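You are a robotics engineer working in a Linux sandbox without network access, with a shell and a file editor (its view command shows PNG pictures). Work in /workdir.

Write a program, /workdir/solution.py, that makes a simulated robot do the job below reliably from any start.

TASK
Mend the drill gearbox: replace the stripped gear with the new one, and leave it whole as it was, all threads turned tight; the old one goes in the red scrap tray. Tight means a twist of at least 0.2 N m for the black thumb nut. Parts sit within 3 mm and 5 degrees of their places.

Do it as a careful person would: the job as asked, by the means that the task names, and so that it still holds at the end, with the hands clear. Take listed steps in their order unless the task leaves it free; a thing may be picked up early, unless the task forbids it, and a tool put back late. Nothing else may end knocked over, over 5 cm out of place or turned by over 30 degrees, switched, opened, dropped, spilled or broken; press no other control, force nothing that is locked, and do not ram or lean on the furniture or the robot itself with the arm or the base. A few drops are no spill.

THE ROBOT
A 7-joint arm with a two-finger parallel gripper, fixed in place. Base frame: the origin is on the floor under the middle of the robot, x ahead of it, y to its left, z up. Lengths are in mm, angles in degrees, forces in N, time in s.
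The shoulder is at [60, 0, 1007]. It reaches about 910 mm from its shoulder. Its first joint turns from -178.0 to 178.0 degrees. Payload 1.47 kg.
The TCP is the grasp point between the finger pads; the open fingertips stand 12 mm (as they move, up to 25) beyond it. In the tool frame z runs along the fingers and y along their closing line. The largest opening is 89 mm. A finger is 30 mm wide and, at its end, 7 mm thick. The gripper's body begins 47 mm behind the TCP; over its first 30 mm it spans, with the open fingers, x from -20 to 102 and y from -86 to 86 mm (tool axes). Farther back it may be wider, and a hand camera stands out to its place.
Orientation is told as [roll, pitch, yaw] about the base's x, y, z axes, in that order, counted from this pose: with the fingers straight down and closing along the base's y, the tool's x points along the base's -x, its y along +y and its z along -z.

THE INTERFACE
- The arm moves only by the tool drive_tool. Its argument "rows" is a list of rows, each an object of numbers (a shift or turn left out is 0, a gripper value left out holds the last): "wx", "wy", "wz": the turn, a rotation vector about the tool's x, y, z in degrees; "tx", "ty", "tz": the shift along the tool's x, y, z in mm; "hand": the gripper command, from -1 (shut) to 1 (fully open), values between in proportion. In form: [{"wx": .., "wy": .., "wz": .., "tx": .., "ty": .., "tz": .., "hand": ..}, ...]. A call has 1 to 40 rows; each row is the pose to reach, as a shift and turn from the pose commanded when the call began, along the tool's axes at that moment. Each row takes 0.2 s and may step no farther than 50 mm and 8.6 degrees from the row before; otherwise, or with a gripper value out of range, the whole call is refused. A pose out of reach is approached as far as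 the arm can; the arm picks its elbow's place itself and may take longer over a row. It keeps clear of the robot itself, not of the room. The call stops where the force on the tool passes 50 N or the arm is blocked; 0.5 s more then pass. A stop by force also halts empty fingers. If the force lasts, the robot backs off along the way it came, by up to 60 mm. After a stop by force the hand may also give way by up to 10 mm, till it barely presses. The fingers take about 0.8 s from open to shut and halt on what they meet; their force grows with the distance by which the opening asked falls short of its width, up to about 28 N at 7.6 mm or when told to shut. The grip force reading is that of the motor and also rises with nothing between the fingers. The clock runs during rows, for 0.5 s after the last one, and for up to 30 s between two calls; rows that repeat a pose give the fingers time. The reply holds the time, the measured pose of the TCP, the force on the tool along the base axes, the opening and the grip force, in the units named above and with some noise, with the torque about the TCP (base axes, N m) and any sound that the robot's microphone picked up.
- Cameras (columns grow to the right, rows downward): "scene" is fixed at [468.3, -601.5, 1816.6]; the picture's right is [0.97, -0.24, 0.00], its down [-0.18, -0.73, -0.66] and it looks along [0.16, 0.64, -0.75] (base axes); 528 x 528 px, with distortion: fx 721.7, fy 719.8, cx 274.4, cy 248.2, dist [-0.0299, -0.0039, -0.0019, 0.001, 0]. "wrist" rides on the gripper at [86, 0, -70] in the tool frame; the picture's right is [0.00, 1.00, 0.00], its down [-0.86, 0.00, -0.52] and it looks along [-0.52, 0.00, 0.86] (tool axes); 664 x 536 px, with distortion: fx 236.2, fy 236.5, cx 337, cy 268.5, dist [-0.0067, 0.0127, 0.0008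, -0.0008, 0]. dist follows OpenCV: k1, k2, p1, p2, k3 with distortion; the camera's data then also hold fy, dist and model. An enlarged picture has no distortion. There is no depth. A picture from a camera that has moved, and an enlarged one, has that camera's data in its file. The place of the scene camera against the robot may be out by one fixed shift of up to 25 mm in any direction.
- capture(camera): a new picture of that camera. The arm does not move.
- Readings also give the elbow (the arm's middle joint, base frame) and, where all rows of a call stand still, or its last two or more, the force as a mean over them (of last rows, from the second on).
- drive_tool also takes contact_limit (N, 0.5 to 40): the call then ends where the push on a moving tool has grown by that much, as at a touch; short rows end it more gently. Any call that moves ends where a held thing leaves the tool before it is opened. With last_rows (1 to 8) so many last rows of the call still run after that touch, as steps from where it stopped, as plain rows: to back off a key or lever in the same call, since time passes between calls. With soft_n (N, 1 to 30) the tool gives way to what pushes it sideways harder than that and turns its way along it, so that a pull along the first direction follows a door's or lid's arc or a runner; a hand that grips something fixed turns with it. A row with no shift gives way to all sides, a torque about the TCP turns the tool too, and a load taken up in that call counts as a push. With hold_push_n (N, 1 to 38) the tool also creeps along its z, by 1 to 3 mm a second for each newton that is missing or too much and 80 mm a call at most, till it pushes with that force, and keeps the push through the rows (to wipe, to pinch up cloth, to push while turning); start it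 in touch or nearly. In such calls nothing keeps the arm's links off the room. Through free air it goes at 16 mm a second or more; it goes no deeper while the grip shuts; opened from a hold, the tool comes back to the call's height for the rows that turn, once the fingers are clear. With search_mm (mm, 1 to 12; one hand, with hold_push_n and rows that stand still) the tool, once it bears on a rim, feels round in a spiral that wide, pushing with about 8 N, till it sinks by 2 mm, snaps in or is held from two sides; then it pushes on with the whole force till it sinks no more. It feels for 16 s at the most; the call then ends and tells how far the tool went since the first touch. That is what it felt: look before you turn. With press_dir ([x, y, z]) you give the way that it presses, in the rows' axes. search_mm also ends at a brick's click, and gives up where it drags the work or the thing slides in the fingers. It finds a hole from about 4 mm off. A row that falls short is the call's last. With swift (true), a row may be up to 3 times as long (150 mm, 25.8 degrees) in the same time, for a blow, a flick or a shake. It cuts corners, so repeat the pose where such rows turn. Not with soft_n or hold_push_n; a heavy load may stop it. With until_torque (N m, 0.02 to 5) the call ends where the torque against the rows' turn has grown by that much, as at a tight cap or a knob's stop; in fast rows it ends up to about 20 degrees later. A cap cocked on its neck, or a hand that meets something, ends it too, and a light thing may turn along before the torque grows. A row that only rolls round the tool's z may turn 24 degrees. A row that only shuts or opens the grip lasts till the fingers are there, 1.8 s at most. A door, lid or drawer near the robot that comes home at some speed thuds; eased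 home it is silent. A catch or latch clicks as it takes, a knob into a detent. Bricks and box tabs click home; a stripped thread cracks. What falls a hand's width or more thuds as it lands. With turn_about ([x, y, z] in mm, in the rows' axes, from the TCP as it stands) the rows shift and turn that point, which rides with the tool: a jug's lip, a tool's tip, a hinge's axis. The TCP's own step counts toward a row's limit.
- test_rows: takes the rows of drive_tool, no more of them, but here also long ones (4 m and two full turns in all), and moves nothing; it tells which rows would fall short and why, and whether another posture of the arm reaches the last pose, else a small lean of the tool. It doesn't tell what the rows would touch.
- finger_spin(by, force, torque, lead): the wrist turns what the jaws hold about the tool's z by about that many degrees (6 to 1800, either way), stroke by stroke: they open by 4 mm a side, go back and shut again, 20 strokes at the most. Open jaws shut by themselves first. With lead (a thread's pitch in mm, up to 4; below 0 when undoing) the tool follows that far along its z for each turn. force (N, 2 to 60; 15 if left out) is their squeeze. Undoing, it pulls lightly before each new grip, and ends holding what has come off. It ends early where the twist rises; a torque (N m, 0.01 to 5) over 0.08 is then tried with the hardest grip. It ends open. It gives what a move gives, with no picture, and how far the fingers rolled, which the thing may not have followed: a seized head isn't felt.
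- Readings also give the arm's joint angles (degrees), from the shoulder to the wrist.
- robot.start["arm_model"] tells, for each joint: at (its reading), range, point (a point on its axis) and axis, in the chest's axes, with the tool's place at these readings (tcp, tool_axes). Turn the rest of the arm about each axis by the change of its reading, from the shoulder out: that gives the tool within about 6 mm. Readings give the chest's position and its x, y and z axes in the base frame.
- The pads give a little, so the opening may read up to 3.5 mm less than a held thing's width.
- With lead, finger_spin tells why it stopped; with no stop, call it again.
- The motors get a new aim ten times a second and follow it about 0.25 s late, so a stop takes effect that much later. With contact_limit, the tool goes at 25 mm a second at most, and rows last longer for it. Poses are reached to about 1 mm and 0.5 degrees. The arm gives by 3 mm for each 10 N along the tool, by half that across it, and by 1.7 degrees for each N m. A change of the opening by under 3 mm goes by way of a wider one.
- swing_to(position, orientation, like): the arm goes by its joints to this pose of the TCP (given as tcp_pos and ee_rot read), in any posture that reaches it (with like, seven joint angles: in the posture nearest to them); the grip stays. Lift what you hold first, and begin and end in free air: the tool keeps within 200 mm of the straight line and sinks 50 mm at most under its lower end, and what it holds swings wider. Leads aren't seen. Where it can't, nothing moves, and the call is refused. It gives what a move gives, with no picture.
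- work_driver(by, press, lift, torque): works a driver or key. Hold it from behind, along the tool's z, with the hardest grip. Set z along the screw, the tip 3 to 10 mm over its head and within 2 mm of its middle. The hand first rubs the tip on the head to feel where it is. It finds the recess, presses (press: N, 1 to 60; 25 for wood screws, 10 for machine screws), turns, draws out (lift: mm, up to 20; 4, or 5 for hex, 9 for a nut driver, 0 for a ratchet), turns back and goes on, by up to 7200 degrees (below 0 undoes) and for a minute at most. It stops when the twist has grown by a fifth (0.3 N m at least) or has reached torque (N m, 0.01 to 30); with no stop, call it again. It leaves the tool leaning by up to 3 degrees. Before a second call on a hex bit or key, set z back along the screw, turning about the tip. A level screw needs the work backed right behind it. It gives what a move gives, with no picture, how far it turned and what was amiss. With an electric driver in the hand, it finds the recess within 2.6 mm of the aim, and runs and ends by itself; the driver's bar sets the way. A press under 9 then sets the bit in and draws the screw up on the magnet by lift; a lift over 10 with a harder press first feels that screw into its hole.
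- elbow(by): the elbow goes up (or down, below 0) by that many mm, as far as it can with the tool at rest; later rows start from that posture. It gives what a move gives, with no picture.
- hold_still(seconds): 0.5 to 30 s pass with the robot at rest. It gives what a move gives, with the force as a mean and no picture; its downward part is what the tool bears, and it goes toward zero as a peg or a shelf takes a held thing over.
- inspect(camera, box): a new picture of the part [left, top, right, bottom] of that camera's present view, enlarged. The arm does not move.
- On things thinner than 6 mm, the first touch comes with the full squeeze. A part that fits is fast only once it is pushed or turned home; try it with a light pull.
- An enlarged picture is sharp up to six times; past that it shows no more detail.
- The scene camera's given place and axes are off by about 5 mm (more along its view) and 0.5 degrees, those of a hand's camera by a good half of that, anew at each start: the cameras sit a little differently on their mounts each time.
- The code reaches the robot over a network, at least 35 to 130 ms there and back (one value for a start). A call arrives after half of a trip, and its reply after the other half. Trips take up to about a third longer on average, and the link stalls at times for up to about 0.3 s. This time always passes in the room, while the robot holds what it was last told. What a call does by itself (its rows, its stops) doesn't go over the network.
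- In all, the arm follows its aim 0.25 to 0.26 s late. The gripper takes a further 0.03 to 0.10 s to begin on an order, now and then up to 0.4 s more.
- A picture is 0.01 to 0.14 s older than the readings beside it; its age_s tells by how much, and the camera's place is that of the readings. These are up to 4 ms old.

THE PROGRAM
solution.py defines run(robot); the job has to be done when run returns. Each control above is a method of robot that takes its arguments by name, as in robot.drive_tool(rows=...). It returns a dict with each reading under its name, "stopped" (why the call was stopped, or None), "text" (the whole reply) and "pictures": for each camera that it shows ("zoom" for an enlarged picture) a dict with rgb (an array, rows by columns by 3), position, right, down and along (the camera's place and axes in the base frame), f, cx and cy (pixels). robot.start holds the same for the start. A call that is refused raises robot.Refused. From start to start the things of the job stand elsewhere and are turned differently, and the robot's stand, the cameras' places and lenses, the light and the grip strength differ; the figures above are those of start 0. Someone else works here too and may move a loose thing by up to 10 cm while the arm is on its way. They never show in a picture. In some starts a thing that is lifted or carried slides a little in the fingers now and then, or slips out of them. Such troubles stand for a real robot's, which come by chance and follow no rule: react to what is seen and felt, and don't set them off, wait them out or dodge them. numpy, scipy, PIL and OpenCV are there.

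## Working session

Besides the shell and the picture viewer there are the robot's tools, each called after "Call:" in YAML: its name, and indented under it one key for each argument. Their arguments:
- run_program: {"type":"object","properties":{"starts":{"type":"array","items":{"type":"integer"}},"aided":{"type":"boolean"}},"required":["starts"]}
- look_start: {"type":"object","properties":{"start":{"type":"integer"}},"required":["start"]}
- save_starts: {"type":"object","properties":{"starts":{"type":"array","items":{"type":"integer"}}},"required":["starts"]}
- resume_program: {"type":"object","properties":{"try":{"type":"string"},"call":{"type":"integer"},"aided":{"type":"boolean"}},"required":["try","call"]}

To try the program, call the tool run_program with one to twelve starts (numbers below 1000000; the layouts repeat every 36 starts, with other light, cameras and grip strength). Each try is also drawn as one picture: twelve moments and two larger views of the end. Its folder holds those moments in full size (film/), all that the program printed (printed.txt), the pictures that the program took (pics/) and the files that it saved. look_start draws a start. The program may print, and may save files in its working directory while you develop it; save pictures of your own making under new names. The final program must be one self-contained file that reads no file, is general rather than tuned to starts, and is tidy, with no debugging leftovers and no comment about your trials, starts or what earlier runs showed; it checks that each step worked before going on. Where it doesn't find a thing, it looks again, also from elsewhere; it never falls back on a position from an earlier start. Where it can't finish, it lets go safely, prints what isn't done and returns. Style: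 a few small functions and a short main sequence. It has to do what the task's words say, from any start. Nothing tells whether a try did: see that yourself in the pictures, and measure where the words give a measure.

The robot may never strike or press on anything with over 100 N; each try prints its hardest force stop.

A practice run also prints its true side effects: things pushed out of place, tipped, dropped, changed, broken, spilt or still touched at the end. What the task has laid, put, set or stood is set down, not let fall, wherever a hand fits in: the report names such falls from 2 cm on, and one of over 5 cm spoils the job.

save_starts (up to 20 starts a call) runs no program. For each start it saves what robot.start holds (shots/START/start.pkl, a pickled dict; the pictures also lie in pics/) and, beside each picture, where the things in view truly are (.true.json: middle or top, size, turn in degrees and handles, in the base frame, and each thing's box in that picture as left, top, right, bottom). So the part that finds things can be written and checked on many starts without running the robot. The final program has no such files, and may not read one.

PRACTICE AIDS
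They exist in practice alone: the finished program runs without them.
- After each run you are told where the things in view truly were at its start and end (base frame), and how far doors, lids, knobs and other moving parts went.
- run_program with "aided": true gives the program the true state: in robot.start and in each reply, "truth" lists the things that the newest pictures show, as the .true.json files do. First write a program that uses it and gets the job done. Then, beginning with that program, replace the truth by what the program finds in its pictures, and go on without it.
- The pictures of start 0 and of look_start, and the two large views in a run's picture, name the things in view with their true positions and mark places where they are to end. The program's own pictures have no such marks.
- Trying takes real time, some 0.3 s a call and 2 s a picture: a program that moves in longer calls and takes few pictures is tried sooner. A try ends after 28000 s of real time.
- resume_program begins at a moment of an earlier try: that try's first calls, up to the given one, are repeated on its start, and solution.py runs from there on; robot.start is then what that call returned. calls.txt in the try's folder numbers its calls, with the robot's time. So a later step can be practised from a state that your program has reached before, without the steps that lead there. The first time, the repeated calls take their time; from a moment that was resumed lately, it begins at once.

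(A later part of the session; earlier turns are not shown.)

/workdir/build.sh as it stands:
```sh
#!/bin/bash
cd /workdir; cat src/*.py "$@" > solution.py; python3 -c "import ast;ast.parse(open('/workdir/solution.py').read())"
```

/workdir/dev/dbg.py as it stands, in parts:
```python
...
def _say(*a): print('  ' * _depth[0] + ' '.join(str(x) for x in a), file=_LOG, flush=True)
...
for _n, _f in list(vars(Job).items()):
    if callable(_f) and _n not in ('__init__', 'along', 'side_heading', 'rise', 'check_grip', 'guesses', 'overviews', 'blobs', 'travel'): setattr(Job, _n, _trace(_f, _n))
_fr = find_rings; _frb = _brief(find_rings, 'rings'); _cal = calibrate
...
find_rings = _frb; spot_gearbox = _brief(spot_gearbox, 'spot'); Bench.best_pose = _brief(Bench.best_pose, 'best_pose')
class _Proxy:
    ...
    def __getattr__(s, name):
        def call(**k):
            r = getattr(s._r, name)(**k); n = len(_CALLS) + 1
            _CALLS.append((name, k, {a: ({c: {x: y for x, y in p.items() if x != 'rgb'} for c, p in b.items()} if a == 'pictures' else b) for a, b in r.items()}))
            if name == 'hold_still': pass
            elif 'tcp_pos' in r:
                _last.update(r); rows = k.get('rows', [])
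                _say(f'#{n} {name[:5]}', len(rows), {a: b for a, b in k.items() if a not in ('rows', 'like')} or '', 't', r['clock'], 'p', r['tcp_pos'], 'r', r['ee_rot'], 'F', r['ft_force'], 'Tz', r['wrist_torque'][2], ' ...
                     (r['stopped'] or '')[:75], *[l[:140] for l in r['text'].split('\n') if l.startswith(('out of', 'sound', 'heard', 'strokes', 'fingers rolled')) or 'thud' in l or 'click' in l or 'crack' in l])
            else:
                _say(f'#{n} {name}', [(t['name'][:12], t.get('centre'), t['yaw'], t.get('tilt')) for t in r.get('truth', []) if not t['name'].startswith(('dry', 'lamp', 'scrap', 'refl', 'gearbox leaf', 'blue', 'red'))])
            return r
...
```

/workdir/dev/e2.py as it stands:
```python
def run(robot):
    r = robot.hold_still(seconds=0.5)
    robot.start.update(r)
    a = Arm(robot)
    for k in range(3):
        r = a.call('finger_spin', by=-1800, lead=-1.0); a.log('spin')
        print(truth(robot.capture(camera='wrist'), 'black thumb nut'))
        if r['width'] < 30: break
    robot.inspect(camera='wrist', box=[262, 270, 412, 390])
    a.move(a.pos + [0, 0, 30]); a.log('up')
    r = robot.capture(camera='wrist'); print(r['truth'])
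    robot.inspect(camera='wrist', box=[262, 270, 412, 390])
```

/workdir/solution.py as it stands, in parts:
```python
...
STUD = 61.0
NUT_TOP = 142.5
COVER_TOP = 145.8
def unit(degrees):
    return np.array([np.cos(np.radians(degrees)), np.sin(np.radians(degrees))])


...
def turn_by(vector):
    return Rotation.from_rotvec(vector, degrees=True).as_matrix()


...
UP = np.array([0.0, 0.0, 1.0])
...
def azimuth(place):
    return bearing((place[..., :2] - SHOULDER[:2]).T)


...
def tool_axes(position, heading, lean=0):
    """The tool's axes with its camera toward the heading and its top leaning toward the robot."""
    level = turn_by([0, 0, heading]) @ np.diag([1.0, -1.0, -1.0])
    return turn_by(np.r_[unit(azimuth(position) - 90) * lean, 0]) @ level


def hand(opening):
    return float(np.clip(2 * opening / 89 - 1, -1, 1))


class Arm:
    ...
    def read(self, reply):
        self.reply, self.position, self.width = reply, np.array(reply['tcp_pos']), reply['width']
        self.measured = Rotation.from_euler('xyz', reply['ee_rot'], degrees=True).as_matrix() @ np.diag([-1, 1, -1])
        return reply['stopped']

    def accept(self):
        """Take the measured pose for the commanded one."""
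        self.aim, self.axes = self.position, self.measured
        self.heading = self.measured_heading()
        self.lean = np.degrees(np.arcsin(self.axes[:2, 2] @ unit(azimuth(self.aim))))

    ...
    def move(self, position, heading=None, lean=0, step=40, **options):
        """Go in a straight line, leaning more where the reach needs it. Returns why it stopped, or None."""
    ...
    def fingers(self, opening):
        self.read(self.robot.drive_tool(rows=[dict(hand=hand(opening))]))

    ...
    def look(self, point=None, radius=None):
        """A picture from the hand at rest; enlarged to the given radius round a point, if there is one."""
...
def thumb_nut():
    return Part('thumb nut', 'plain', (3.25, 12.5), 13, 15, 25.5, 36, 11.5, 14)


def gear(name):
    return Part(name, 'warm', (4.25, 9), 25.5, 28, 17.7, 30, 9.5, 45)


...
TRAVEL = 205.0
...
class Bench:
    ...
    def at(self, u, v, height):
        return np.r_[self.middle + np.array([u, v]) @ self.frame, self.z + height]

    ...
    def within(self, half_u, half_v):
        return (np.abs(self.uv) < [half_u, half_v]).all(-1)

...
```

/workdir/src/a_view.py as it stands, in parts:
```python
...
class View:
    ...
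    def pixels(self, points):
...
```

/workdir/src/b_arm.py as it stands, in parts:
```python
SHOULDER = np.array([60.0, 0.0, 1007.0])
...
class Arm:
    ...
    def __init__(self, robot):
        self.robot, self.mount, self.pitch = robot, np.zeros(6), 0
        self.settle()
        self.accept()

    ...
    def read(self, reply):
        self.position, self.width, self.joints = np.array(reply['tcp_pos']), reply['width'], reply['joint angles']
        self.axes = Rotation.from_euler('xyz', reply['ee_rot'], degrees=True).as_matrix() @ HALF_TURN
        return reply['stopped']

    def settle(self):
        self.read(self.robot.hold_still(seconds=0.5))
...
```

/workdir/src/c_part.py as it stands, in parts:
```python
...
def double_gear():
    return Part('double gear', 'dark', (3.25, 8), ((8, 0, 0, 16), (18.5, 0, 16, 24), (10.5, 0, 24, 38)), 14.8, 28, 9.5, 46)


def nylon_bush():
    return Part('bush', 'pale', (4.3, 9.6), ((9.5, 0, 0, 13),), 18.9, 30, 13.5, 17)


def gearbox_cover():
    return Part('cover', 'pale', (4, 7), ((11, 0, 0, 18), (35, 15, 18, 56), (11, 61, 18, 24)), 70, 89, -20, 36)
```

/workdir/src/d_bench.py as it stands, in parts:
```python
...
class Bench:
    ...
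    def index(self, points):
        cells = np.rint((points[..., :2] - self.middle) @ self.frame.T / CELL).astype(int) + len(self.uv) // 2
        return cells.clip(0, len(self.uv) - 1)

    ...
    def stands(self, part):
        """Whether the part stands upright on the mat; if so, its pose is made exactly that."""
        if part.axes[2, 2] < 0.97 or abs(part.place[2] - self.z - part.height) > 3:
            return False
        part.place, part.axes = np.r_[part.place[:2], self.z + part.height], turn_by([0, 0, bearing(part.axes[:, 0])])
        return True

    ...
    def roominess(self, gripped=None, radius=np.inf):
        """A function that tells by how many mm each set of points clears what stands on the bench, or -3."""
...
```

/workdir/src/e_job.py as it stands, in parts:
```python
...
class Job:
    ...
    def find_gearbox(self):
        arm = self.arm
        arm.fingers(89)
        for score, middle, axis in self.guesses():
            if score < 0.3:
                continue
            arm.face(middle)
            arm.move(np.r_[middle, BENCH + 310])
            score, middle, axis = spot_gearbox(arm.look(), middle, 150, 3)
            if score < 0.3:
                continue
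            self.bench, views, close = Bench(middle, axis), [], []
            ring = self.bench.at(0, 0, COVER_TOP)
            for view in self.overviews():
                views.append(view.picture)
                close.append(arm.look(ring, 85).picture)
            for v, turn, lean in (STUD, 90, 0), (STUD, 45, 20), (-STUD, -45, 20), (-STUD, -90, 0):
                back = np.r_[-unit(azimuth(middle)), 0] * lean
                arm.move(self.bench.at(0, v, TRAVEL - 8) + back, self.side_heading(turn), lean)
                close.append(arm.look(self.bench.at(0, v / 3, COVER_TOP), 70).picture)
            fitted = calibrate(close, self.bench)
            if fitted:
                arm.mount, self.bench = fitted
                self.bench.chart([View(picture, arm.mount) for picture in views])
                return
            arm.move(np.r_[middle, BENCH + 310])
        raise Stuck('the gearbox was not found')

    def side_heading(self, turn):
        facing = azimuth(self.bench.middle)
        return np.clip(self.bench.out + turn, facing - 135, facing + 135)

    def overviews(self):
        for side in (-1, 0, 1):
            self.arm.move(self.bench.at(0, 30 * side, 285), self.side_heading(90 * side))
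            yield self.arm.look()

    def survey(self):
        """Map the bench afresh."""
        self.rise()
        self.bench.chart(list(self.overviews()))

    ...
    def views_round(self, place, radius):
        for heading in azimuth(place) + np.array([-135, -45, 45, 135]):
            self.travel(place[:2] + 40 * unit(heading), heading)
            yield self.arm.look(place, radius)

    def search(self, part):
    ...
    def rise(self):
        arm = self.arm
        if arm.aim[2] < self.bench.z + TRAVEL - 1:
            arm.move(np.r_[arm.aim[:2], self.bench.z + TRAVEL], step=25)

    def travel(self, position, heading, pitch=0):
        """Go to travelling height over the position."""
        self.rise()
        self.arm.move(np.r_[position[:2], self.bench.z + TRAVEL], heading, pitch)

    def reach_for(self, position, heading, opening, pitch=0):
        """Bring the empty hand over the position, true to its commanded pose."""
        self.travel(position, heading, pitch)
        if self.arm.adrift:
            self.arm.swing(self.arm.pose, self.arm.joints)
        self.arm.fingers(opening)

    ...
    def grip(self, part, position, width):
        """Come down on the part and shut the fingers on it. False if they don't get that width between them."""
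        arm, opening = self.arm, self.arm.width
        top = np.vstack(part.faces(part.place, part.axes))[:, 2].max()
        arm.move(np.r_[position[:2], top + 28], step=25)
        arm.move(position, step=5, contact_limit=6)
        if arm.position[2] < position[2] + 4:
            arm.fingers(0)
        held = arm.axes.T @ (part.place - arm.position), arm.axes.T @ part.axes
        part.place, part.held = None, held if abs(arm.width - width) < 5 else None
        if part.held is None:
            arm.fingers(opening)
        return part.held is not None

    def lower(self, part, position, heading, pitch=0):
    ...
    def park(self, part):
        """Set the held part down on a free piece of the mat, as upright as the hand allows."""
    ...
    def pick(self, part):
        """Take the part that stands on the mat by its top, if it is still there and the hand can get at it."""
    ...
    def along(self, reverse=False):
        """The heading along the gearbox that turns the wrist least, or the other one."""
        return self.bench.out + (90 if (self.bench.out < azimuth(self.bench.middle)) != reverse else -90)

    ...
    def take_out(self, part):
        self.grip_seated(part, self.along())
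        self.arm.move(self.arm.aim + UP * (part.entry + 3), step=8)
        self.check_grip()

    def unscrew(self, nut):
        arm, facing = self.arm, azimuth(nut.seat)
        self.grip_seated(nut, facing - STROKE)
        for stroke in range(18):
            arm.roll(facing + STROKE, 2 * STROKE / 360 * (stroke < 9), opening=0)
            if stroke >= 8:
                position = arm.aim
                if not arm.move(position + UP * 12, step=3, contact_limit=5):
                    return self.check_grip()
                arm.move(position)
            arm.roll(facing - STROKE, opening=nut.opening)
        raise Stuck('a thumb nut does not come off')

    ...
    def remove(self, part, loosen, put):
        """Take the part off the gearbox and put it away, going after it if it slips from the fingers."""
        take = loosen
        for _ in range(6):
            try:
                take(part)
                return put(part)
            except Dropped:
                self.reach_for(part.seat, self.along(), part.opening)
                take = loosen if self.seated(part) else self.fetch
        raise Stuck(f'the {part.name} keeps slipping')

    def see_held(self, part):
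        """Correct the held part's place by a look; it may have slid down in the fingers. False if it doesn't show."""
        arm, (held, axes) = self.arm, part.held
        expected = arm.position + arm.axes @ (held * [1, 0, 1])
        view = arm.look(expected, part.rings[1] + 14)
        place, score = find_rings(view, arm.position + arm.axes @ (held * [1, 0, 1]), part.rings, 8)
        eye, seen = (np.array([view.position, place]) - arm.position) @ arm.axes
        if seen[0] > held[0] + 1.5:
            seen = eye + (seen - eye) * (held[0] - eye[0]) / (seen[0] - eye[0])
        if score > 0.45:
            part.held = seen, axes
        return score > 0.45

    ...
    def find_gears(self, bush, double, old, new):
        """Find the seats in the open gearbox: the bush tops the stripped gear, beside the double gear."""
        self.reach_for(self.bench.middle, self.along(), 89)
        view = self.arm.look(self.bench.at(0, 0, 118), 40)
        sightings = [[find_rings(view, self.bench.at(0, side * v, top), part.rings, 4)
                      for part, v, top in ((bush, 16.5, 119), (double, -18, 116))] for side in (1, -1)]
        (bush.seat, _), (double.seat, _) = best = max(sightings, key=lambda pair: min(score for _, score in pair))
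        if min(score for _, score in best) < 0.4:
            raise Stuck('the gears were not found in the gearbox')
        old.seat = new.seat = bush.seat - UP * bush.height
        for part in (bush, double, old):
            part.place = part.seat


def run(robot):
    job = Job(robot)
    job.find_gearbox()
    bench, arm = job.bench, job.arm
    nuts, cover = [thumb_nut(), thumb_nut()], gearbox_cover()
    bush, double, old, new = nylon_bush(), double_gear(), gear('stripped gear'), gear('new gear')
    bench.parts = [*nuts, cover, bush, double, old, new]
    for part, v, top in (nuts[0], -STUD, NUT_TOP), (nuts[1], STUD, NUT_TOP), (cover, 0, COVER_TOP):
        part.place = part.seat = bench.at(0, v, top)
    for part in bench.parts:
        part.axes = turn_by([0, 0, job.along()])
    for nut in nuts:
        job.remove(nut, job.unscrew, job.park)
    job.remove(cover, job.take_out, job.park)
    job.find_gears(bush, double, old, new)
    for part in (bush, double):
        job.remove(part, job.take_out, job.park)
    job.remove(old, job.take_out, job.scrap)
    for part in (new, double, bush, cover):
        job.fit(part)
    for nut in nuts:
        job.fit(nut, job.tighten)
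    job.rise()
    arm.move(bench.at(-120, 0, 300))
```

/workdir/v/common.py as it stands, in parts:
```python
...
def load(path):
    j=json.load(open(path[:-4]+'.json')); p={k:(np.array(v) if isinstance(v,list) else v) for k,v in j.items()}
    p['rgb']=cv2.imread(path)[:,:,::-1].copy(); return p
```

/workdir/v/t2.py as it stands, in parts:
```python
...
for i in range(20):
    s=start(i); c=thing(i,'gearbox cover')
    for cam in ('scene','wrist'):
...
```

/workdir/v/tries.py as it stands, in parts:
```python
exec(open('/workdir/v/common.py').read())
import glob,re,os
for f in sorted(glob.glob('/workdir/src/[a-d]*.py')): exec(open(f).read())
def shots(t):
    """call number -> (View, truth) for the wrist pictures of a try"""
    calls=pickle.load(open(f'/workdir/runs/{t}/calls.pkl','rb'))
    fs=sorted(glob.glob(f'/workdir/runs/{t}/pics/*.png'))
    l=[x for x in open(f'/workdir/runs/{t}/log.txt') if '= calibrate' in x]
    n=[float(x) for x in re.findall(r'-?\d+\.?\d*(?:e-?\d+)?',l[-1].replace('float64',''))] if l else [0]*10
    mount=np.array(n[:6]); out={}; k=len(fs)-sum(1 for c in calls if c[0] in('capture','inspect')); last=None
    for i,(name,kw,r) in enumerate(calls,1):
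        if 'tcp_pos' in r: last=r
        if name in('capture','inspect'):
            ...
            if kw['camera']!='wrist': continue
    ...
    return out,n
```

```bash
cd /workdir && python3 - <<'E'
s=open('/workdir/src/e_job.py').read()
s=s.replace('''            for v, turn, lean in (STUD, 90, 0), (STUD, 45, 20), (-STUD, -45, 20), (-STUD, -90, 0):
                back = np.r_[-unit(azimuth(middle)), 0] * lean
                arm.move(self.bench.at(0, v, TRAVEL - 8) + back, self.side_heading(turn), lean)
''','''            for v, turn, pitch in (STUD, 90, 0), (STUD, 45, 20), (-STUD, -45, 20), (-STUD, -90, 0):
                heading = self.side_heading(turn)
                arm.move(self.bench.at(0, v, TRAVEL - 8) - np.r_[pitch * unit(heading), 0], heading, pitch)
''')
s=s.replace("self.side_heading(90 * side))\n","self.side_heading(90 * side), 0)\n")
s=s.replace('''        held = arm.axes.T @ (part.place - arm.position), arm.axes.T @ part.axes
        part.place, part.held = None, held if abs(arm.width - width) < 5 else None
        if part.held is None:
            arm.fingers(opening)
        return part.held is not None
''','''        if abs(arm.width - width) < 5:
            centred = part.place + arm.axes[:, 1] * (arm.axes[:, 1] @ (arm.position - position))
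            part.held = (centred - arm.position) @ arm.axes, arm.axes.T @ part.axes
        else:
            arm.fingers(opening)
        part.place = None
        return part.held is not None
''')
s=s.replace('''        expected = arm.position + arm.axes @ (held * [1, 0, 1])
        view = arm.look(expected, part.rings[1] + 14)
        place, score = find_rings(view, arm.position + arm.axes @ (held * [1, 0, 1]), part.rings, 8)
''','''        view = arm.look(arm.position + arm.axes @ held, part.rings[1] + 14)
        place, score = find_rings(view, arm.position + arm.axes @ held, part.rings, 8)
''')
s=s.replace('''            except Dropped:
                self.reach_for(part.seat''','''            except Dropped:
                part.held = None
                self.reach_for(part.seat''')
open('/workdir/src/e_job.py','w').write(s)
s=open('/workdir/dev/dbg.py').read()
s=s.replace("'overviews', 'blobs', 'travel')","'overviews', 'blobs', 'travel', 'views_round', 'reach_for', 'approach')")
s=s.replace("            if name == 'hold_still': pass\n","            if name == 'hold_still': pass\n            elif name == 'test_rows': _say(f'#{n} test', {a: b for a, b in r.items() if a != 'pictures'})\n")
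open('/workdir/dev/dbg.py','w').write(s)
E
cat > dev/drop.py <<'E'


# ---- practice only: self-made drops, to collect pictures ----
import pickle as _pk
NAMES = {'thumb nut': 'black thumb nut', 'cover': 'gearbox cover', 'bush': 'nylon bush'}
def run(robot):
    job = Job(robot); job.find_gearbox()
    bench, arm = job.bench, job.arm
    rng = np.random.default_rng(int(abs(arm.mount.sum()) * 1e6))
    nuts, cover = [thumb_nut(), thumb_nut()], gearbox_cover()
    bush, double, old, new = nylon_bush(), double_gear(), gear('stripped gear'), gear('new gear')
    bench.parts = [*nuts, cover, bush, double, old, new]
    for part, v, top in (nuts[0], -STUD, NUT_TOP), (nuts[1], STUD, NUT_TOP), (cover, 0, COVER_TOP):
        part.place = part.seat = bench.at(0, v, top)
    for part in bench.parts: part.axes = turn_by([0, 0, job.along()])
    cases, lying = [], []
    def truth(part):
        ts = robot.capture(camera='wrist')['truth'] + robot.capture(camera='scene')['truth']
        ts = [t for t in ts if t['name'] == NAMES.get(part.name, part.name) and 'centre' in t]
        if part.name == 'thumb nut':
            others = [p.place for p in nuts if p is not part and p.place is not None]
            if others: ts = [t for t in ts if np.linalg.norm(np.array(t['centre'])[:2] - others[0][:2]) > 8]
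        return ts[0] if ts else None
    def record(part, kind):
        near = arm.position
        job.rise(); arm.fingers(89); first = len(_CALLS); job.survey(); t = truth(part)
        case = dict(name=part.name, kind=kind, truth=t, near=near, survey=first, index=bench.parts.index(part), known=[(p.place, p.axes) for p in bench.parts])
        if t:
            case['guess'] = np.array(t['centre']) + rng.normal(0, 4, 3); case['views'] = len(_CALLS)
            list(job.views_round(case['guess'], part.radius + 35))
            part.place = np.array(t['centre']) + UP * part.height / 2; part.axes = turn_by([0, 0, t['yaw']])
        case['end'] = len(_CALLS); cases.append(case); _pk.dump(cases, open('cases.pkl', 'wb'))
        print(part.name, kind, t and (np.round(bench.frame @ (np.array(t['centre'][:2]) - bench.middle)), t['centre'][2] - 740, t['tilt']))
    def drop(part, near):
        job.rise()
        if near:
            target, heading, pitch = arm.aim + np.r_[rng.normal(0, 12, 2), 0], arm.heading, 0
        else:
            spots = bench.cells[bench.mat & ~bench.within(70, 120) & (np.abs(bench.uv[..., 1]) < 200) & (bench.uv[..., 0] > -170) & (bench.sheet < -60)]
            room = bench.roominess()
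            spots = spots[room(np.c_[spots, np.full(len(spots), bench.z + 0.1)][:, None]) >= 36]
            target = np.r_[spots[rng.integers(len(spots))], bench.z + TRAVEL]
            heading, pitch = azimuth(target) + rng.uniform(-60, 60), rng.choice([0, 30, 60])
            job.travel(target, heading, pitch)
        d = (target - arm.aim) @ tool_axes(arm.heading, arm.pose[4:])
        rows = [dict(tx=d[0] * k / 2, ty=d[1] * k / 2, tz=d[2] * k / 2, hand=hand(arm.width + 20)) for k in (1, 2)]
        arm.read(robot.drive_tool(rows=rows)); arm.accept(); part.held = None
        robot.hold_still(seconds=2); record(part, 'near' if near else f'mat{pitch}')
    for nut in nuts:
        job.unscrew(nut); drop(nut, rng.random() < 0.6)
    job.take_out(cover)
    if rng.random() < 0.5: drop(cover, False)
    else: job.park(cover)
    job.find_gears(bush, double, old, new)
    record(new, 'start')
    if job.pick(new): drop(new, False)
    last = rng.integers(1, 4)
    for k, part in enumerate((bush, double, old)):
        job.take_out(part); drop(part, k >= last - 1)
E
./build.sh dev/drop.py dev/dbg.py && python3 -m pyflakes solution.py 2>/dev/null | head
```

```text
(no output)
```

Call:
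run_program:
  starts: [0,3]
  aided: true

```text
start 0: the program ran to its end; ended at 563 s after 339 calls; force stops 0; side effects: gb nut0 on the floor; picture: runs/027_start0/film.png
truly, at the start (base frame, mm): new gear middle [606.0, 314.0, 754.0], turned -102.0 degrees; gearbox cover middle [715.0, 180.0, 858.0], turned -90.0 degrees; black thumb nut middle [715.0, 241.0, 875.0], turned -90.0 degrees; black thumb nut middle [715.0, 119.0, 875.0], turned -90.0 degrees; scrap top [615.0, 0.0, 744.0], turned -87.0 degrees; red scrap tray middle [615.0, 0.0, 752.0], turned -87.0 degrees
truly, at the end (base frame, mm): new gear middle [549.0, 375.0, 754.0], turned -72.0 degrees; double gear middle [697.0, 149.0, 837.0], turned -47.0 degrees; nylon bush middle [714.0, 196.0, 852.0], turned -76.0 degrees; gearbox cover middle [589.0, 187.0, 768.0], turned -135.0 degrees; black thumb nut middle [788.0, 139.0, 747.0], turned 63.0 degrees; stripped gear middle [715.0, 196.0, 832.0], turned -90.0 degrees; scrap top [615.0, 0.0, 744.0], turned -87.0 degrees; gearbox leaflet middle [943.0, 119.0, 873.0], turned -73.0 degrees; red scrap tray middle [615.0, 0.0, 752.0], turned -87.0 degrees; dry cell middle [730.0, -155.0, 765.0], turned -90.0 degrees; dry cell middle [640.0, -160.0, 765.0], turned -65.0 degrees
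thumb nut near (array([ 73., -42.]), 7.0, 180)
thumb nut near (array([   95., -1889.]), -727.0, 90)
new gear start (array([-108.,  134.]), 14.0, 0)
new gear mat0 (array([-165.,  195.]), 14.0, 0)
bush near (array([ 0., 15.]), 112.0, 0)
double gear near (array([  0., -19.]), 97.0, 0)
stripped gear near (array([ 0., 15.]), 92.0, 0)

start 3: the program ran to its end; ended at 518 s after 303 calls; force stops 0; side effects: gb double is still touched; picture: runs/027_start3/film.png
truly, at the start (base frame, mm): new gear middle [732.0, 18.0, 754.0], turned -97.0 degrees; gearbox cover middle [665.0, 230.0, 858.0], turned -90.0 degrees; black thumb nut middle [665.0, 291.0, 875.0], turned -90.0 degrees; black thumb nut middle [665.0, 169.0, 875.0], turned -90.0 degrees; scrap top [565.0, 50.0, 744.0], turned -87.0 degrees
truly, at the end (base frame, mm): new gear middle [756.0, 138.0, 754.0], turned -28.0 degrees; double gear middle [645.0, 219.0, 846.0], turned -102.0 degrees; gearbox cover middle [550.0, 321.0, 768.0], turned 126.0 degrees; black thumb nut middle [515.0, 127.0, 753.0], turned 167.0 degrees; black thumb nut middle [514.0, 368.0, 785.0], turned 109.0 degrees; stripped gear middle [665.0, 246.0, 832.0], turned -90.0 degrees; red scrap tray middle [565.0, 50.0, 752.0], turned -87.0 degrees; gearbox leaflet middle [952.0, 251.0, 873.0], turned -89.0 degrees; dry cell middle [680.0, -105.0, 765.0], turned -90.0 degrees; dry cell middle [590.0, -110.0, 765.0], turned -65.0 degrees; lamp handle middle [730.0, -190.0, 794.0], turned -78.0 degrees
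thumb nut near (array([  0., -61.]), 141.0, 0)
thumb nut near (array([-150., -103.]), 13.0, 90)
new gear start (array([  67., -213.]), 14.0, 0)
new gear mat0 (array([ 91., -93.]), 14.0, 0)
bush mat0 (array([143., 181.]), 9.0, 90)
double gear near (array([-23., -12.]), 107.0, 63)
EXC Dropped() call 303
```

```bash
cd /workdir && for s in 0 3; do grep -E "= calibrate" runs/027_start$s/log.txt | cut -c1-150; grep -B1 -E "#[0-9]+ swing" runs/027_start$s/log.txt | grep -E "drive|swing" | sed -e "s/{.*}//" -e 's/  */ /g' | cut -c1-130 | sed -n 3,8p; done; ls runs/027_start0
```

```text
  = calibrate (array([ 1.09, -2.24,  2.76,  0.01,  0.06,  0.13]), array([714.8 , 180.55]), np.float64(0.224302697248433), np.float64(739.9321397168313
 #93 swing 0 t 169.9 p [715.1, 242.4, 945.1] r [-1.9, -0.9, 80.3] F [-1.3, 0.2, -0.3] Tz -0.02 w 88.7 q [-14, 116] 
 #148 drive 15 t 272.9 p [515.5, -292.5, 981.4] r [1.2, -4.9, 6.1] F [0.0, 0.7, -0.2] Tz 0.01 w 88.8 q [127, -175] out of reach, a
 #149 swing 0 t 276.0 p [714.7, 179.8, 944.5] r [0.0, -0.1, -90.0] F [-0.8, -0.1, 0.2] Tz -0.01 w 88.8 q [22, -68] 
 #231 drive 11 t 402.4 p [714.8, 198.6, 942.7] r [0.0, 0.1, -89.7] F [-0.6, -0.4, 0.4] Tz 0.0 w 89.0 q [21, -68] 
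 #232 swing 0 t 403.2 p [714.7, 197.1, 945.2] r [0.0, 0.1, -89.6] F [0.7, -0.3, 0.7] Tz -0.01 w 89.0 q [21, -68] 
 #267 drive 9 t 455.9 p [715.5, 163.0, 945.5] r [0.0, 0.0, -89.8] F [-0.2, -0.1, -0.6] Tz 0.03 w 88.5 q [16, -72] 
  = calibrate (array([ 0.51, -1.13,  1.66, -0.26,  0.25, -0.11]), array([664.71, 230.46]), np.float64(0.18029097360706814), np.float64(740.30634663868
 #89 swing 0 t 160.2 p [664.4, 291.8, 945.2] r [0.1, -0.1, 85.6] F [-0.7, -0.2, -0.5] Tz 0.0 w 88.2 q [-13, 116] 
 #141 drive 9 t 268.8 p [664.3, 230.6, 946.1] r [-0.1, -0.1, -89.8] F [0.7, 0.5, -0.3] Tz 0.01 w 88.5 q [3, -68] 
 #142 swing 0 t 269.7 p [664.3, 230.2, 944.8] r [0.0, -0.1, -89.6] F [-0.7, -0.2, -0.2] Tz -0.06 w 88.5 q [3, -68] 
 #225 drive 8 t 406.0 p [663.8, 246.3, 945.0] r [0.3, 0.1, -89.8] F [0.3, -1.0, 0.4] Tz -0.01 w 88.3 q [-2, -69] 
 #226 swing 0 t 406.8 p [664.8, 247.0, 944.9] r [0.2, 0.2, -89.6] F [-0.3, 0.8, -0.2] Tz 0.02 w 88.3 q [-2, -69] 
 #261 drive 12 t 452.2 p [801.3, 374.2, 946.8] r [-25.7, -17.8, 83.5] F [0.0, -0.4, 0.1] Tz -0.02 w 89.0 q [-19, 124] out of reach
calls.pkl
calls.txt
cases.pkl
film
film.png
log.txt
pics
printed.txt
solution.py
```

```bash
cd /workdir && cat > v/cases.py <<'E'
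exec(open('/workdir/v/tries.py').read())
import subprocess
MAKE={'thumb nut':thumb_nut,'cover':gearbox_cover,'bush':nylon_bush,'double gear':double_gear,'new gear':lambda:gear('new gear'),'stripped gear':lambda:gear('stripped gear')}
def cases(pattern):
    for d in sorted(glob.glob(f'/workdir/runs/{pattern}')):
        if not os.path.exists(d+'/cases.pkl') or not os.path.exists(d+'/calls.pkl'): continue
        t=os.path.basename(d); S,n=shots(t)
        for k,c in enumerate(pickle.load(open(d+'/cases.pkl','rb'))):
            if not c['truth'] or c['truth']['centre'][2]<735: continue
            c['id']=f"{t[:3]}_{t[9:]}_{k}"; c['fit']=n
            c['close']=[S[i][0] for i in S if c['views']<i<=c['end']]
            c['wide']=[S[i][0] for i in S if c['survey']<i<=c['end']][:3]
            yield c
def bgr(v): return np.uint8(255*(v.rgb/255)**0.8)[:,:,::-1].copy()
def show(ims,cols,size):
    rows=[np.hstack([cv2.resize(i,(size,size),interpolation=cv2.INTER_AREA) for i in (ims[r:r+cols]+[ims[0]*0]*cols)[:cols]]) for r in range(0,len(ims),cols)]
    cv2.imwrite('/workdir/view/m.png',np.vstack(rows))
def crop(im,v,p,half,size=400):
    q=v.pixels(np.array(p,float)); h=half*v.picture['f']/((np.array(p)-v.position)@v.axes[:,2])
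    return cv2.warpAffine(im,np.array([[2*h/size,0,q[0]-h],[0,2*h/size,q[1]-h]]),(size,size),flags=cv2.WARP_INVERSE_MAP|cv2.INTER_CUBIC)
E
cat > v/t32.py <<'E'
exec(open('/workdir/v/cases.py').read())
ims=[]
for c in cases('027_*'):
    if c['truth']['tilt']>20:
        print(c['id'],c['truth'])
        ims+=[crop(bgr(v),v,c['truth']['centre'],MAKE[c['name']]().radius*1.5+6) for v in c['close']]
show(ims,4,280)
E
python3 v/t32.py
```

```text
027_0_0 {'name': 'black thumb nut', 'centre': [788.0, 139.0, 747.0], 'size': [26.0, 26.0, 15.0], 'yaw': 63.0, 'tilt': 180, 'foot_top_z': [740.0, 755.0]}
027_3_1 {'name': 'black thumb nut', 'centre': [515.0, 127.0, 753.0], 'size': [26.0, 26.0, 15.0], 'yaw': 167.0, 'tilt': 90, 'foot_top_z': [738.0, 768.0]}
027_3_4 {'name': 'nylon bush', 'centre': [807.0, 412.0, 749.0], 'size': [19.0, 19.0, 13.0], 'yaw': 102.0, 'tilt': 90, 'foot_top_z': [736.0, 761.0]}
027_3_5 {'name': 'double gear', 'centre': [642.0, 218.0, 847.0], 'size': [39.0, 39.0, 38.0], 'yaw': -94.0, 'tilt': 63, 'foot_top_z': [815.0, 879.0]}
```

View /workdir/view/m.png

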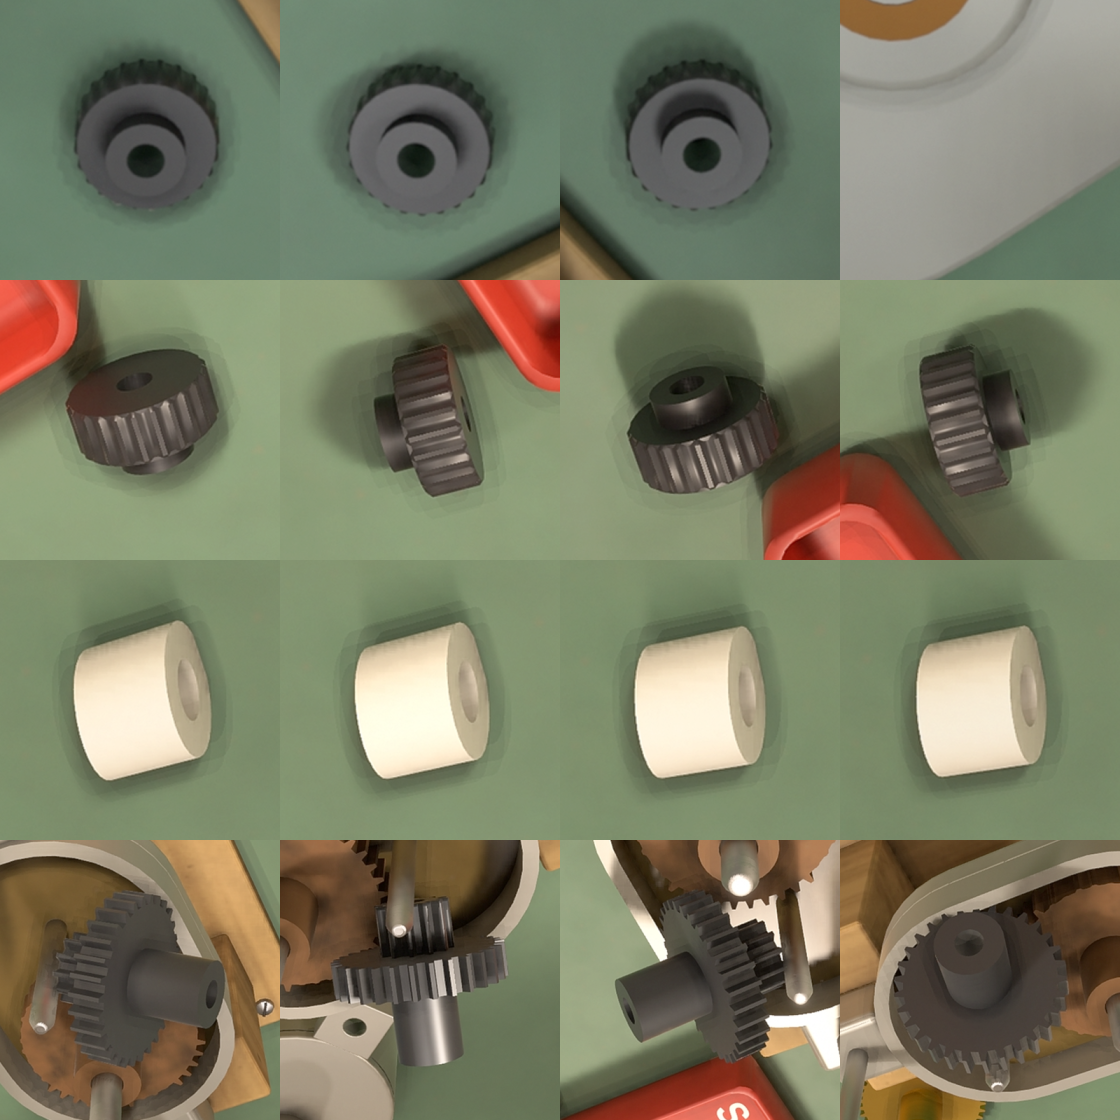

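```bash
cd /workdir && python3 - <<'E'
s=open('/workdir/src/e_job.py').read()
s=s.replace('''        for heading in azimuth(place) + np.array([-135, -45, 45, 135]):
            self.travel(place[:2] + 40 * unit(heading), heading)
            yield self.arm.look(place, radius)
''','''        """Enlarged pictures of the place from four sides."""
        middle = SHOULDER[:2] + np.clip(np.linalg.norm(place[:2] - SHOULDER[:2]), 350, 700) * unit(azimuth(place))
        turns = np.array([-135, -45, 45, 135]) * (1 if self.arm.heading < azimuth(place) else -1)
        for heading in azimuth(place) + turns:
            self.travel(middle + 40 * unit(heading), heading)
            yield self.arm.look(place, radius)
''')
open('/workdir/src/e_job.py','w').write(s)
s=open('/workdir/src/b_arm.py').read()
s=s.replace('''        return reply['stopped']

    def settle''','''        self.adrift |= 'out of reach' in reply['text']
        return reply['stopped']

    def settle''').replace("self.robot, self.mount, self.pitch = robot, np.zeros(6), 0","self.robot, self.mount, self.pitch, self.adrift = robot, np.zeros(6), 0, True")
open('/workdir/src/b_arm.py','w').write(s)
s=open('/workdir/dev/drop.py').read()
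s=s.replace("        if t:\n","        if t and t['centre'][2] < 735: t = case['truth'] = None\n        if t:\n")
s=s.replace('''    for nut in nuts:
        job.unscrew(nut); drop(nut, rng.random() < 0.6)
    job.take_out(cover)
    if rng.random() < 0.5: drop(cover, False)
''','''    for nut in nuts:
        job.unscrew(nut); drop(nut, rng.random() < 0.5)
    job.take_out(cover)
    if rng.random() < 0.4: drop(cover, False)
''')
s=s.replace('''    for k, part in enumerate((bush, double, old)):
        job.take_out(part); drop(part, k >= last - 1)
''','''    try:
        for k, part in enumerate((bush, double, old)):
            job.take_out(part); drop(part, k >= last)
    except Dropped: pass
    if cover.place is not None and bench.stands(cover) and job.pick(cover):
        job.travel(cover.seat + np.r_[rng.normal(0, 15, 2), 0], job.along()); drop(cover, True)
''')
s=s.replace("rng.choice([0, 30, 60])","rng.choice([0, 30, 60, 60])").replace("        print(part.name, kind, t and (np.round(bench.frame @ (np.array(t['centre'][:2]) - bench.middle)), t['centre'][2] - 740, t['tilt']))\n","        open('notes.txt', 'a').write(f'{part.name} {kind} {t}\\n')\n")
open('/workdir/dev/drop.py','w').write(s)
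E
./build.sh dev/drop.py dev/dbg.py
```

```text
(no output)
```

Call:
run_program:
  starts: [1,2,4,5,6,7,9,15,17]
  aided: true

```text
start 1: the program ran to its end; ended at 278 s after 151 calls; force stops 0; side effects: none; picture: runs/028_start1/film.png
truly, at the start (base frame, mm): new gear middle [854.0, 97.0, 754.0], turned -167.0 degrees; gearbox cover middle [715.0, 130.0, 858.0], turned -90.0 degrees; black thumb nut middle [715.0, 191.0, 875.0], turned -90.0 degrees; black thumb nut middle [715.0, 69.0, 875.0], turned -90.0 degrees; scrap top [615.0, -50.0, 744.0], turned -87.0 degrees; red scrap tray middle [615.0, -50.0, 752.0], turned -87.0 degrees; dry cell middle [640.0, -210.0, 765.0], turned -65.0 degrees
truly, at the end (base frame, mm): new gear middle [854.0, 97.0, 754.0], turned -167.0 degrees; gearbox cover middle [715.0, 130.0, 865.0], turned -90.0 degrees; black thumb nut middle [892.0, 266.0, 747.0], turned -88.0 degrees; black thumb nut middle [728.0, -28.0, 747.0], turned 45.0 degrees; scrap top [615.0, -50.0, 744.0], turned -87.0 degrees; red scrap tray middle [615.0, -50.0, 752.0], turned -87.0 degrees; gearbox leaflet middle [1011.0, 160.0, 873.0], turned -89.0 degrees; dry cell middle [730.0, -205.0, 765.0], turned -90.0 degrees; dry cell middle [640.0, -210.0, 765.0], turned -65.0 degrees
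EXC Dropped() call 151

start 2: the program ran to its end; ended at 602 s after 381 calls; force stops 0; side effects: gb double on the floor; gb stripped was dropped, not set down; gb double was dropped, not set down; gb cover was dropped, not set down; gb gear was dropped, not set down; picture: runs/028_start2/film.png
truly, at the start (base frame, mm): new gear middle [670.0, 58.0, 754.0], turned -96.0 degrees; gearbox cover middle [665.0, 230.0, 858.0], turned -90.0 degrees; black thumb nut middle [665.0, 291.0, 875.0], turned -90.0 degrees; black thumb nut middle [665.0, 169.0, 875.0], turned -90.0 degrees; scrap top [565.0, 50.0, 744.0], turned -87.0 degrees; red scrap tray middle [565.0, 50.0, 752.0], turned -87.0 degrees; dry cell middle [590.0, -110.0, 765.0], turned -65.0 degrees; lamp head middle [575.0, -200.0, 758.0], turned 90.0 degrees; dry cell middle [680.0, -105.0, 765.0], turned -90.0 degrees; reflector middle [545.0, -290.0, 748.0], turned 90.0 degrees
truly, at the end (base frame, mm): new gear middle [549.0, 158.0, 754.0], turned 42.0 degrees; nylon bush middle [475.0, 276.0, 746.0], turned -82.0 degrees; gearbox cover middle [647.0, 307.0, 841.0], turned -42.0 degrees; black thumb nut middle [675.0, 113.0, 753.0], turned -85.0 degrees; stripped gear middle [518.0, 227.0, 754.0], turned -161.0 degrees; scrap top [565.0, 50.0, 744.0], turned -87.0 degrees; gearbox leaflet middle [858.0, 173.0, 873.0], turned -79.0 degrees; red scrap tray middle [565.0, 50.0, 752.0], turned -87.0 degrees; dry cell middle [680.0, -105.0, 765.0], turned -90.0 degrees; dry cell middle [590.0, -110.0, 765.0], turned -65.0 degrees

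start 4: the program ran to its end; ended at 524 s after 331 calls; force stops 0; side effects: gb double on the floor; gb bush on the floor; gb stripped was dropped, not set down; picture: runs/028_start4/film.png
truly, at the start (base frame, mm): new gear middle [639.0, -121.0, 754.0], turned -17.0 degrees; gearbox cover middle [615.0, 80.0, 858.0], turned -90.0 degrees; black thumb nut middle [615.0, 141.0, 875.0], turned -90.0 degrees; black thumb nut middle [615.0, 19.0, 875.0], turned -90.0 degrees; scrap top [515.0, -100.0, 744.0], turned -87.0 degrees
truly, at the end (base frame, mm): new gear middle [480.0, 200.0, 754.0], turned 107.0 degrees; gearbox cover middle [435.0, 8.0, 768.0], turned 98.0 degrees; black thumb nut middle [688.0, 259.0, 747.0], turned 120.0 degrees; black thumb nut middle [694.0, 48.0, 747.0], turned -51.0 degrees; stripped gear middle [642.0, 292.0, 754.0], turned -117.0 degrees; scrap top [518.0, -108.0, 744.0], turned -84.0 degrees; red scrap tray middle [518.0, -108.0, 752.0], turned -84.0 degrees; dry cell middle [540.0, -260.0, 765.0], turned -65.0 degrees; dry cell middle [630.0, -255.0, 765.0], turned -90.0 degrees; gearbox leaflet middle [811.0, 59.0, 873.0], turned -89.0 degrees

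start 5: the program ran to its end; ended at 615 s after 374 calls; force stops 0; side effects: gb stripped was dropped, not set down; picture: runs/028_start5/film.png
truly, at the start (base frame, mm): new gear middle [637.0, 7.0, 754.0], turned -66.0 degrees; gearbox cover middle [615.0, 180.0, 858.0], turned -90.0 degrees; black thumb nut middle [615.0, 241.0, 875.0], turned -90.0 degrees; black thumb nut middle [615.0, 119.0, 875.0], turned -90.0 degrees; scrap top [515.0, 0.0, 744.0], turned -87.0 degrees
truly, at the end (base frame, mm): new gear middle [530.0, 333.0, 754.0], turned 16.0 degrees; double gear middle [615.0, 151.0, 872.0], turned -89.0 degrees; nylon bush middle [588.0, 420.0, 749.0], turned -12.0 degrees; gearbox cover middle [728.0, 168.0, 769.0], turned -72.0 degrees; black thumb nut middle [559.0, 138.0, 753.0], turned 131.0 degrees; black thumb nut middle [648.0, -20.0, 747.0], turned -145.0 degrees; stripped gear middle [741.0, 243.0, 754.0], turned -146.0 degrees; scrap top [513.0, 0.0, 744.0], turned -87.0 degrees; gearbox leaflet middle [903.0, 187.0, 873.0], turned -86.0 degrees; red scrap tray middle [513.0, 0.0, 752.0], turned -87.0 degrees; dry cell middle [630.0, -155.0, 765.0], turned -90.0 degrees; dry cell middle [540.0, -160.0, 765.0], turned -65.0 degrees; lamp handle middle [680.0, -240.0, 794.0], turned -78.0 degrees

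start 6: the program ran to its end; ended at 562 s after 345 calls; force stops 0; side effects: gb bush on the floor; gb stripped was dropped, not set down; gb double was dropped, not set down; gb gear was dropped, not set down; gb cover was dropped, not set down; picture: runs/028_start6/film.png
truly, at the start (base frame, mm): new gear middle [496.0, 461.0, 754.0], turned 122.0 degrees; gearbox cover middle [415.0, 530.0, 858.0], turned -90.0 degrees; black thumb nut middle [415.0, 591.0, 875.0], turned -90.0 degrees; black thumb nut middle [415.0, 469.0, 875.0], turned -90.0 degrees; scrap top [418.0, 296.0, 744.0], turned -152.0 degrees; lamp handle middle [480.0, 110.0, 794.0], turned -78.0 degrees; dry cell middle [430.0, 195.0, 765.0], turned -90.0 degrees; dry cell middle [340.0, 190.0, 765.0], turned -65.0 degrees; lamp head middle [325.0, 100.0, 758.0], turned 90.0 degrees; red scrap tray middle [418.0, 296.0, 752.0], turned -152.0 degrees; reflector middle [295.0, 10.0, 748.0], turned 90.0 degrees
truly, at the end (base frame, mm): new gear middle [343.0, 725.0, 754.0], turned -132.0 degrees; double gear middle [518.0, 741.0, 758.0], turned -148.0 degrees; nylon bush middle [102.0, 940.0, 6.0], turned -134.0 degrees; gearbox cover middle [247.0, 605.0, 768.0], turned 112.0 degrees; black thumb nut middle [535.0, 698.0, 753.0], turned -61.0 degrees; black thumb nut middle [255.0, 514.0, 747.0], turned 97.0 degrees; stripped gear middle [250.0, 403.0, 756.0], turned 34.0 degrees; scrap top [418.0, 296.0, 744.0], turned -152.0 degrees; red scrap tray middle [418.0, 296.0, 752.0], turned -152.0 degrees; gearbox leaflet middle [666.0, 553.0, 873.0], turned -89.0 degrees; blue tray middle [370.0, 980.0, 760.0], turned -90.0 degrees

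start 7: the program ran to its end; ended at 446 s after 275 calls; force stops 0; side effects: none; picture: runs/028_start7/film.png
truly, at the start (base frame, mm): new gear middle [593.0, -492.0, 754.0], turned 88.0 degrees; gearbox cover middle [597.0, -343.0, 858.0], turned -135.0 degrees; black thumb nut middle [641.0, -300.0, 875.0], turned -135.0 degrees; black thumb nut middle [554.0, -386.0, 875.0], turned -135.0 degrees; scrap top [431.0, -523.0, 744.0], turned -43.0 degrees
truly, at the end (base frame, mm): new gear middle [593.0, -492.0, 754.0], turned 88.0 degrees; double gear middle [583.0, -357.0, 867.0], turned -135.0 degrees; gearbox cover middle [504.0, -632.0, 775.0], turned -3.0 degrees; black thumb nut middle [20.0, 168.0, 59.0], turned 156.0 degrees; black thumb nut middle [672.0, -460.0, 747.0], turned -93.0 degrees; stripped gear middle [604.0, -333.0, 869.0], turned -132.0 degrees; scrap top [430.0, -540.0, 744.0], turned -47.0 degrees; gearbox leaflet middle [807.0, -532.0, 873.0], turned -128.0 degrees; red scrap tray middle [430.0, -540.0, 752.0], turned -47.0 degrees; dry cell middle [371.0, -591.0, 765.0], turned -135.0 degrees; dry cell middle [304.0, -530.0, 765.0], turned -110.0 degrees

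start 9: the program ran to its end; ended at 564 s after 346 calls; force stops 0; side effects: gb cover on the floor; gb nut1 on the floor; gb stripped was dropped, not set down; gb double was dropped, not set down; gb gear was dropped, not set down; gb cover was dropped, not set down; picture: runs/028_start9/film.png
truly, at the start (base frame, mm): new gear middle [627.0, 153.0, 754.0], turned 71.0 degrees; gearbox cover middle [565.0, 280.0, 858.0], turned -90.0 degrees; black thumb nut middle [565.0, 341.0, 875.0], turned -90.0 degrees; black thumb nut middle [565.0, 219.0, 875.0], turned -90.0 degrees; scrap top [507.0, 125.0, 744.0], turned -103.0 degrees; red scrap tray middle [507.0, 125.0, 752.0], turned -103.0 degrees; dry cell middle [490.0, -60.0, 765.0], turned -65.0 degrees; dry cell middle [580.0, -55.0, 765.0], turned -90.0 degrees; lamp head middle [475.0, -150.0, 758.0], turned 90.0 degrees
truly, at the end (base frame, mm): new gear middle [415.0, 281.0, 754.0], turned -154.0 degrees; double gear middle [494.0, 476.0, 759.0], turned -86.0 degrees; nylon bush middle [602.0, 88.0, 746.0], turned -145.0 degrees; black thumb nut middle [460.0, 156.0, 747.0], turned 7.0 degrees; stripped gear middle [586.0, 434.0, 754.0], turned 175.0 degrees; scrap top [517.0, 122.0, 744.0], turned -107.0 degrees; gearbox leaflet middle [775.0, 193.0, 873.0], turned -90.0 degrees; red scrap tray middle [517.0, 122.0, 752.0], turned -107.0 degrees; blue tray middle [520.0, 730.0, 760.0], turned -90.0 degrees

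start 15: the program ran to its end; ended at 550 s after 335 calls; force stops 0; side effects: none; picture: runs/028_start15/film.png
truly, at the start (base frame, mm): new gear middle [589.0, 14.0, 754.0], turned 64.0 degrees; gearbox cover middle [715.0, 130.0, 858.0], turned -90.0 degrees; black thumb nut middle [715.0, 191.0, 875.0], turned -90.0 degrees; black thumb nut middle [715.0, 69.0, 875.0], turned -90.0 degrees; scrap top [832.0, -28.0, 744.0], turned -74.0 degrees
truly, at the end (base frame, mm): new gear middle [587.0, 355.0, 754.0], turned 71.0 degrees; nylon bush middle [861.0, 404.0, 749.0], turned -25.0 degrees; gearbox cover middle [716.0, 125.0, 879.0], turned -89.0 degrees; black thumb nut middle [627.0, 53.0, 747.0], turned 56.0 degrees; scrap top [832.0, -28.0, 744.0], turned -74.0 degrees; red scrap tray middle [832.0, -28.0, 752.0], turned -74.0 degrees; gearbox leaflet middle [1015.0, 156.0, 873.0], turned -89.0 degrees; dry cell middle [730.0, -205.0, 765.0], turned -90.0 degrees; dry cell middle [640.0, -210.0, 765.0], turned -65.0 degrees; lamp handle middle [780.0, -290.0, 794.0], turned -78.0 degrees

start 17: the program ran to its end; ended at 566 s after 349 calls; force stops 0; side effects: gb bush on the floor; gb nut1 on the floor; picture: runs/028_start17/film.png
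truly, at the start (base frame, mm): new gear middle [778.0, 16.0, 754.0], turned -48.0 degrees; gearbox cover middle [665.0, 130.0, 858.0], turned -90.0 degrees; black thumb nut middle [665.0, 191.0, 875.0], turned -90.0 degrees; black thumb nut middle [665.0, 69.0, 875.0], turned -90.0 degrees; scrap top [565.0, -50.0, 744.0], turned -87.0 degrees; red scrap tray middle [565.0, -50.0, 752.0], turned -87.0 degrees; dry cell middle [590.0, -210.0, 765.0], turned -65.0 degrees; dry cell middle [680.0, -205.0, 765.0], turned -90.0 degrees; lamp head middle [575.0, -300.0, 758.0], turned 90.0 degrees; lamp handle middle [730.0, -290.0, 794.0], turned -78.0 degrees
truly, at the end (base frame, mm): new gear middle [642.0, 304.0, 756.0], turned -54.0 degrees; double gear middle [732.0, -59.0, 757.0], turned -132.0 degrees; gearbox cover middle [672.0, 150.0, 869.0], turned -75.0 degrees; black thumb nut middle [774.0, 317.0, 747.0], turned 84.0 degrees; stripped gear middle [649.0, 122.0, 842.0], turned -30.0 degrees; scrap top [565.0, -50.0, 744.0], turned -87.0 degrees; red scrap tray middle [565.0, -50.0, 752.0], turned -87.0 degrees; gearbox leaflet middle [964.0, 153.0, 873.0], turned -92.0 degrees; dry cell middle [680.0, -205.0, 765.0], turned -90.0 degrees; dry cell middle [590.0, -210.0, 765.0], turned -65.0 degrees; lamp handle middle [730.0, -290.0, 794.0], turned -78.0 degrees
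```

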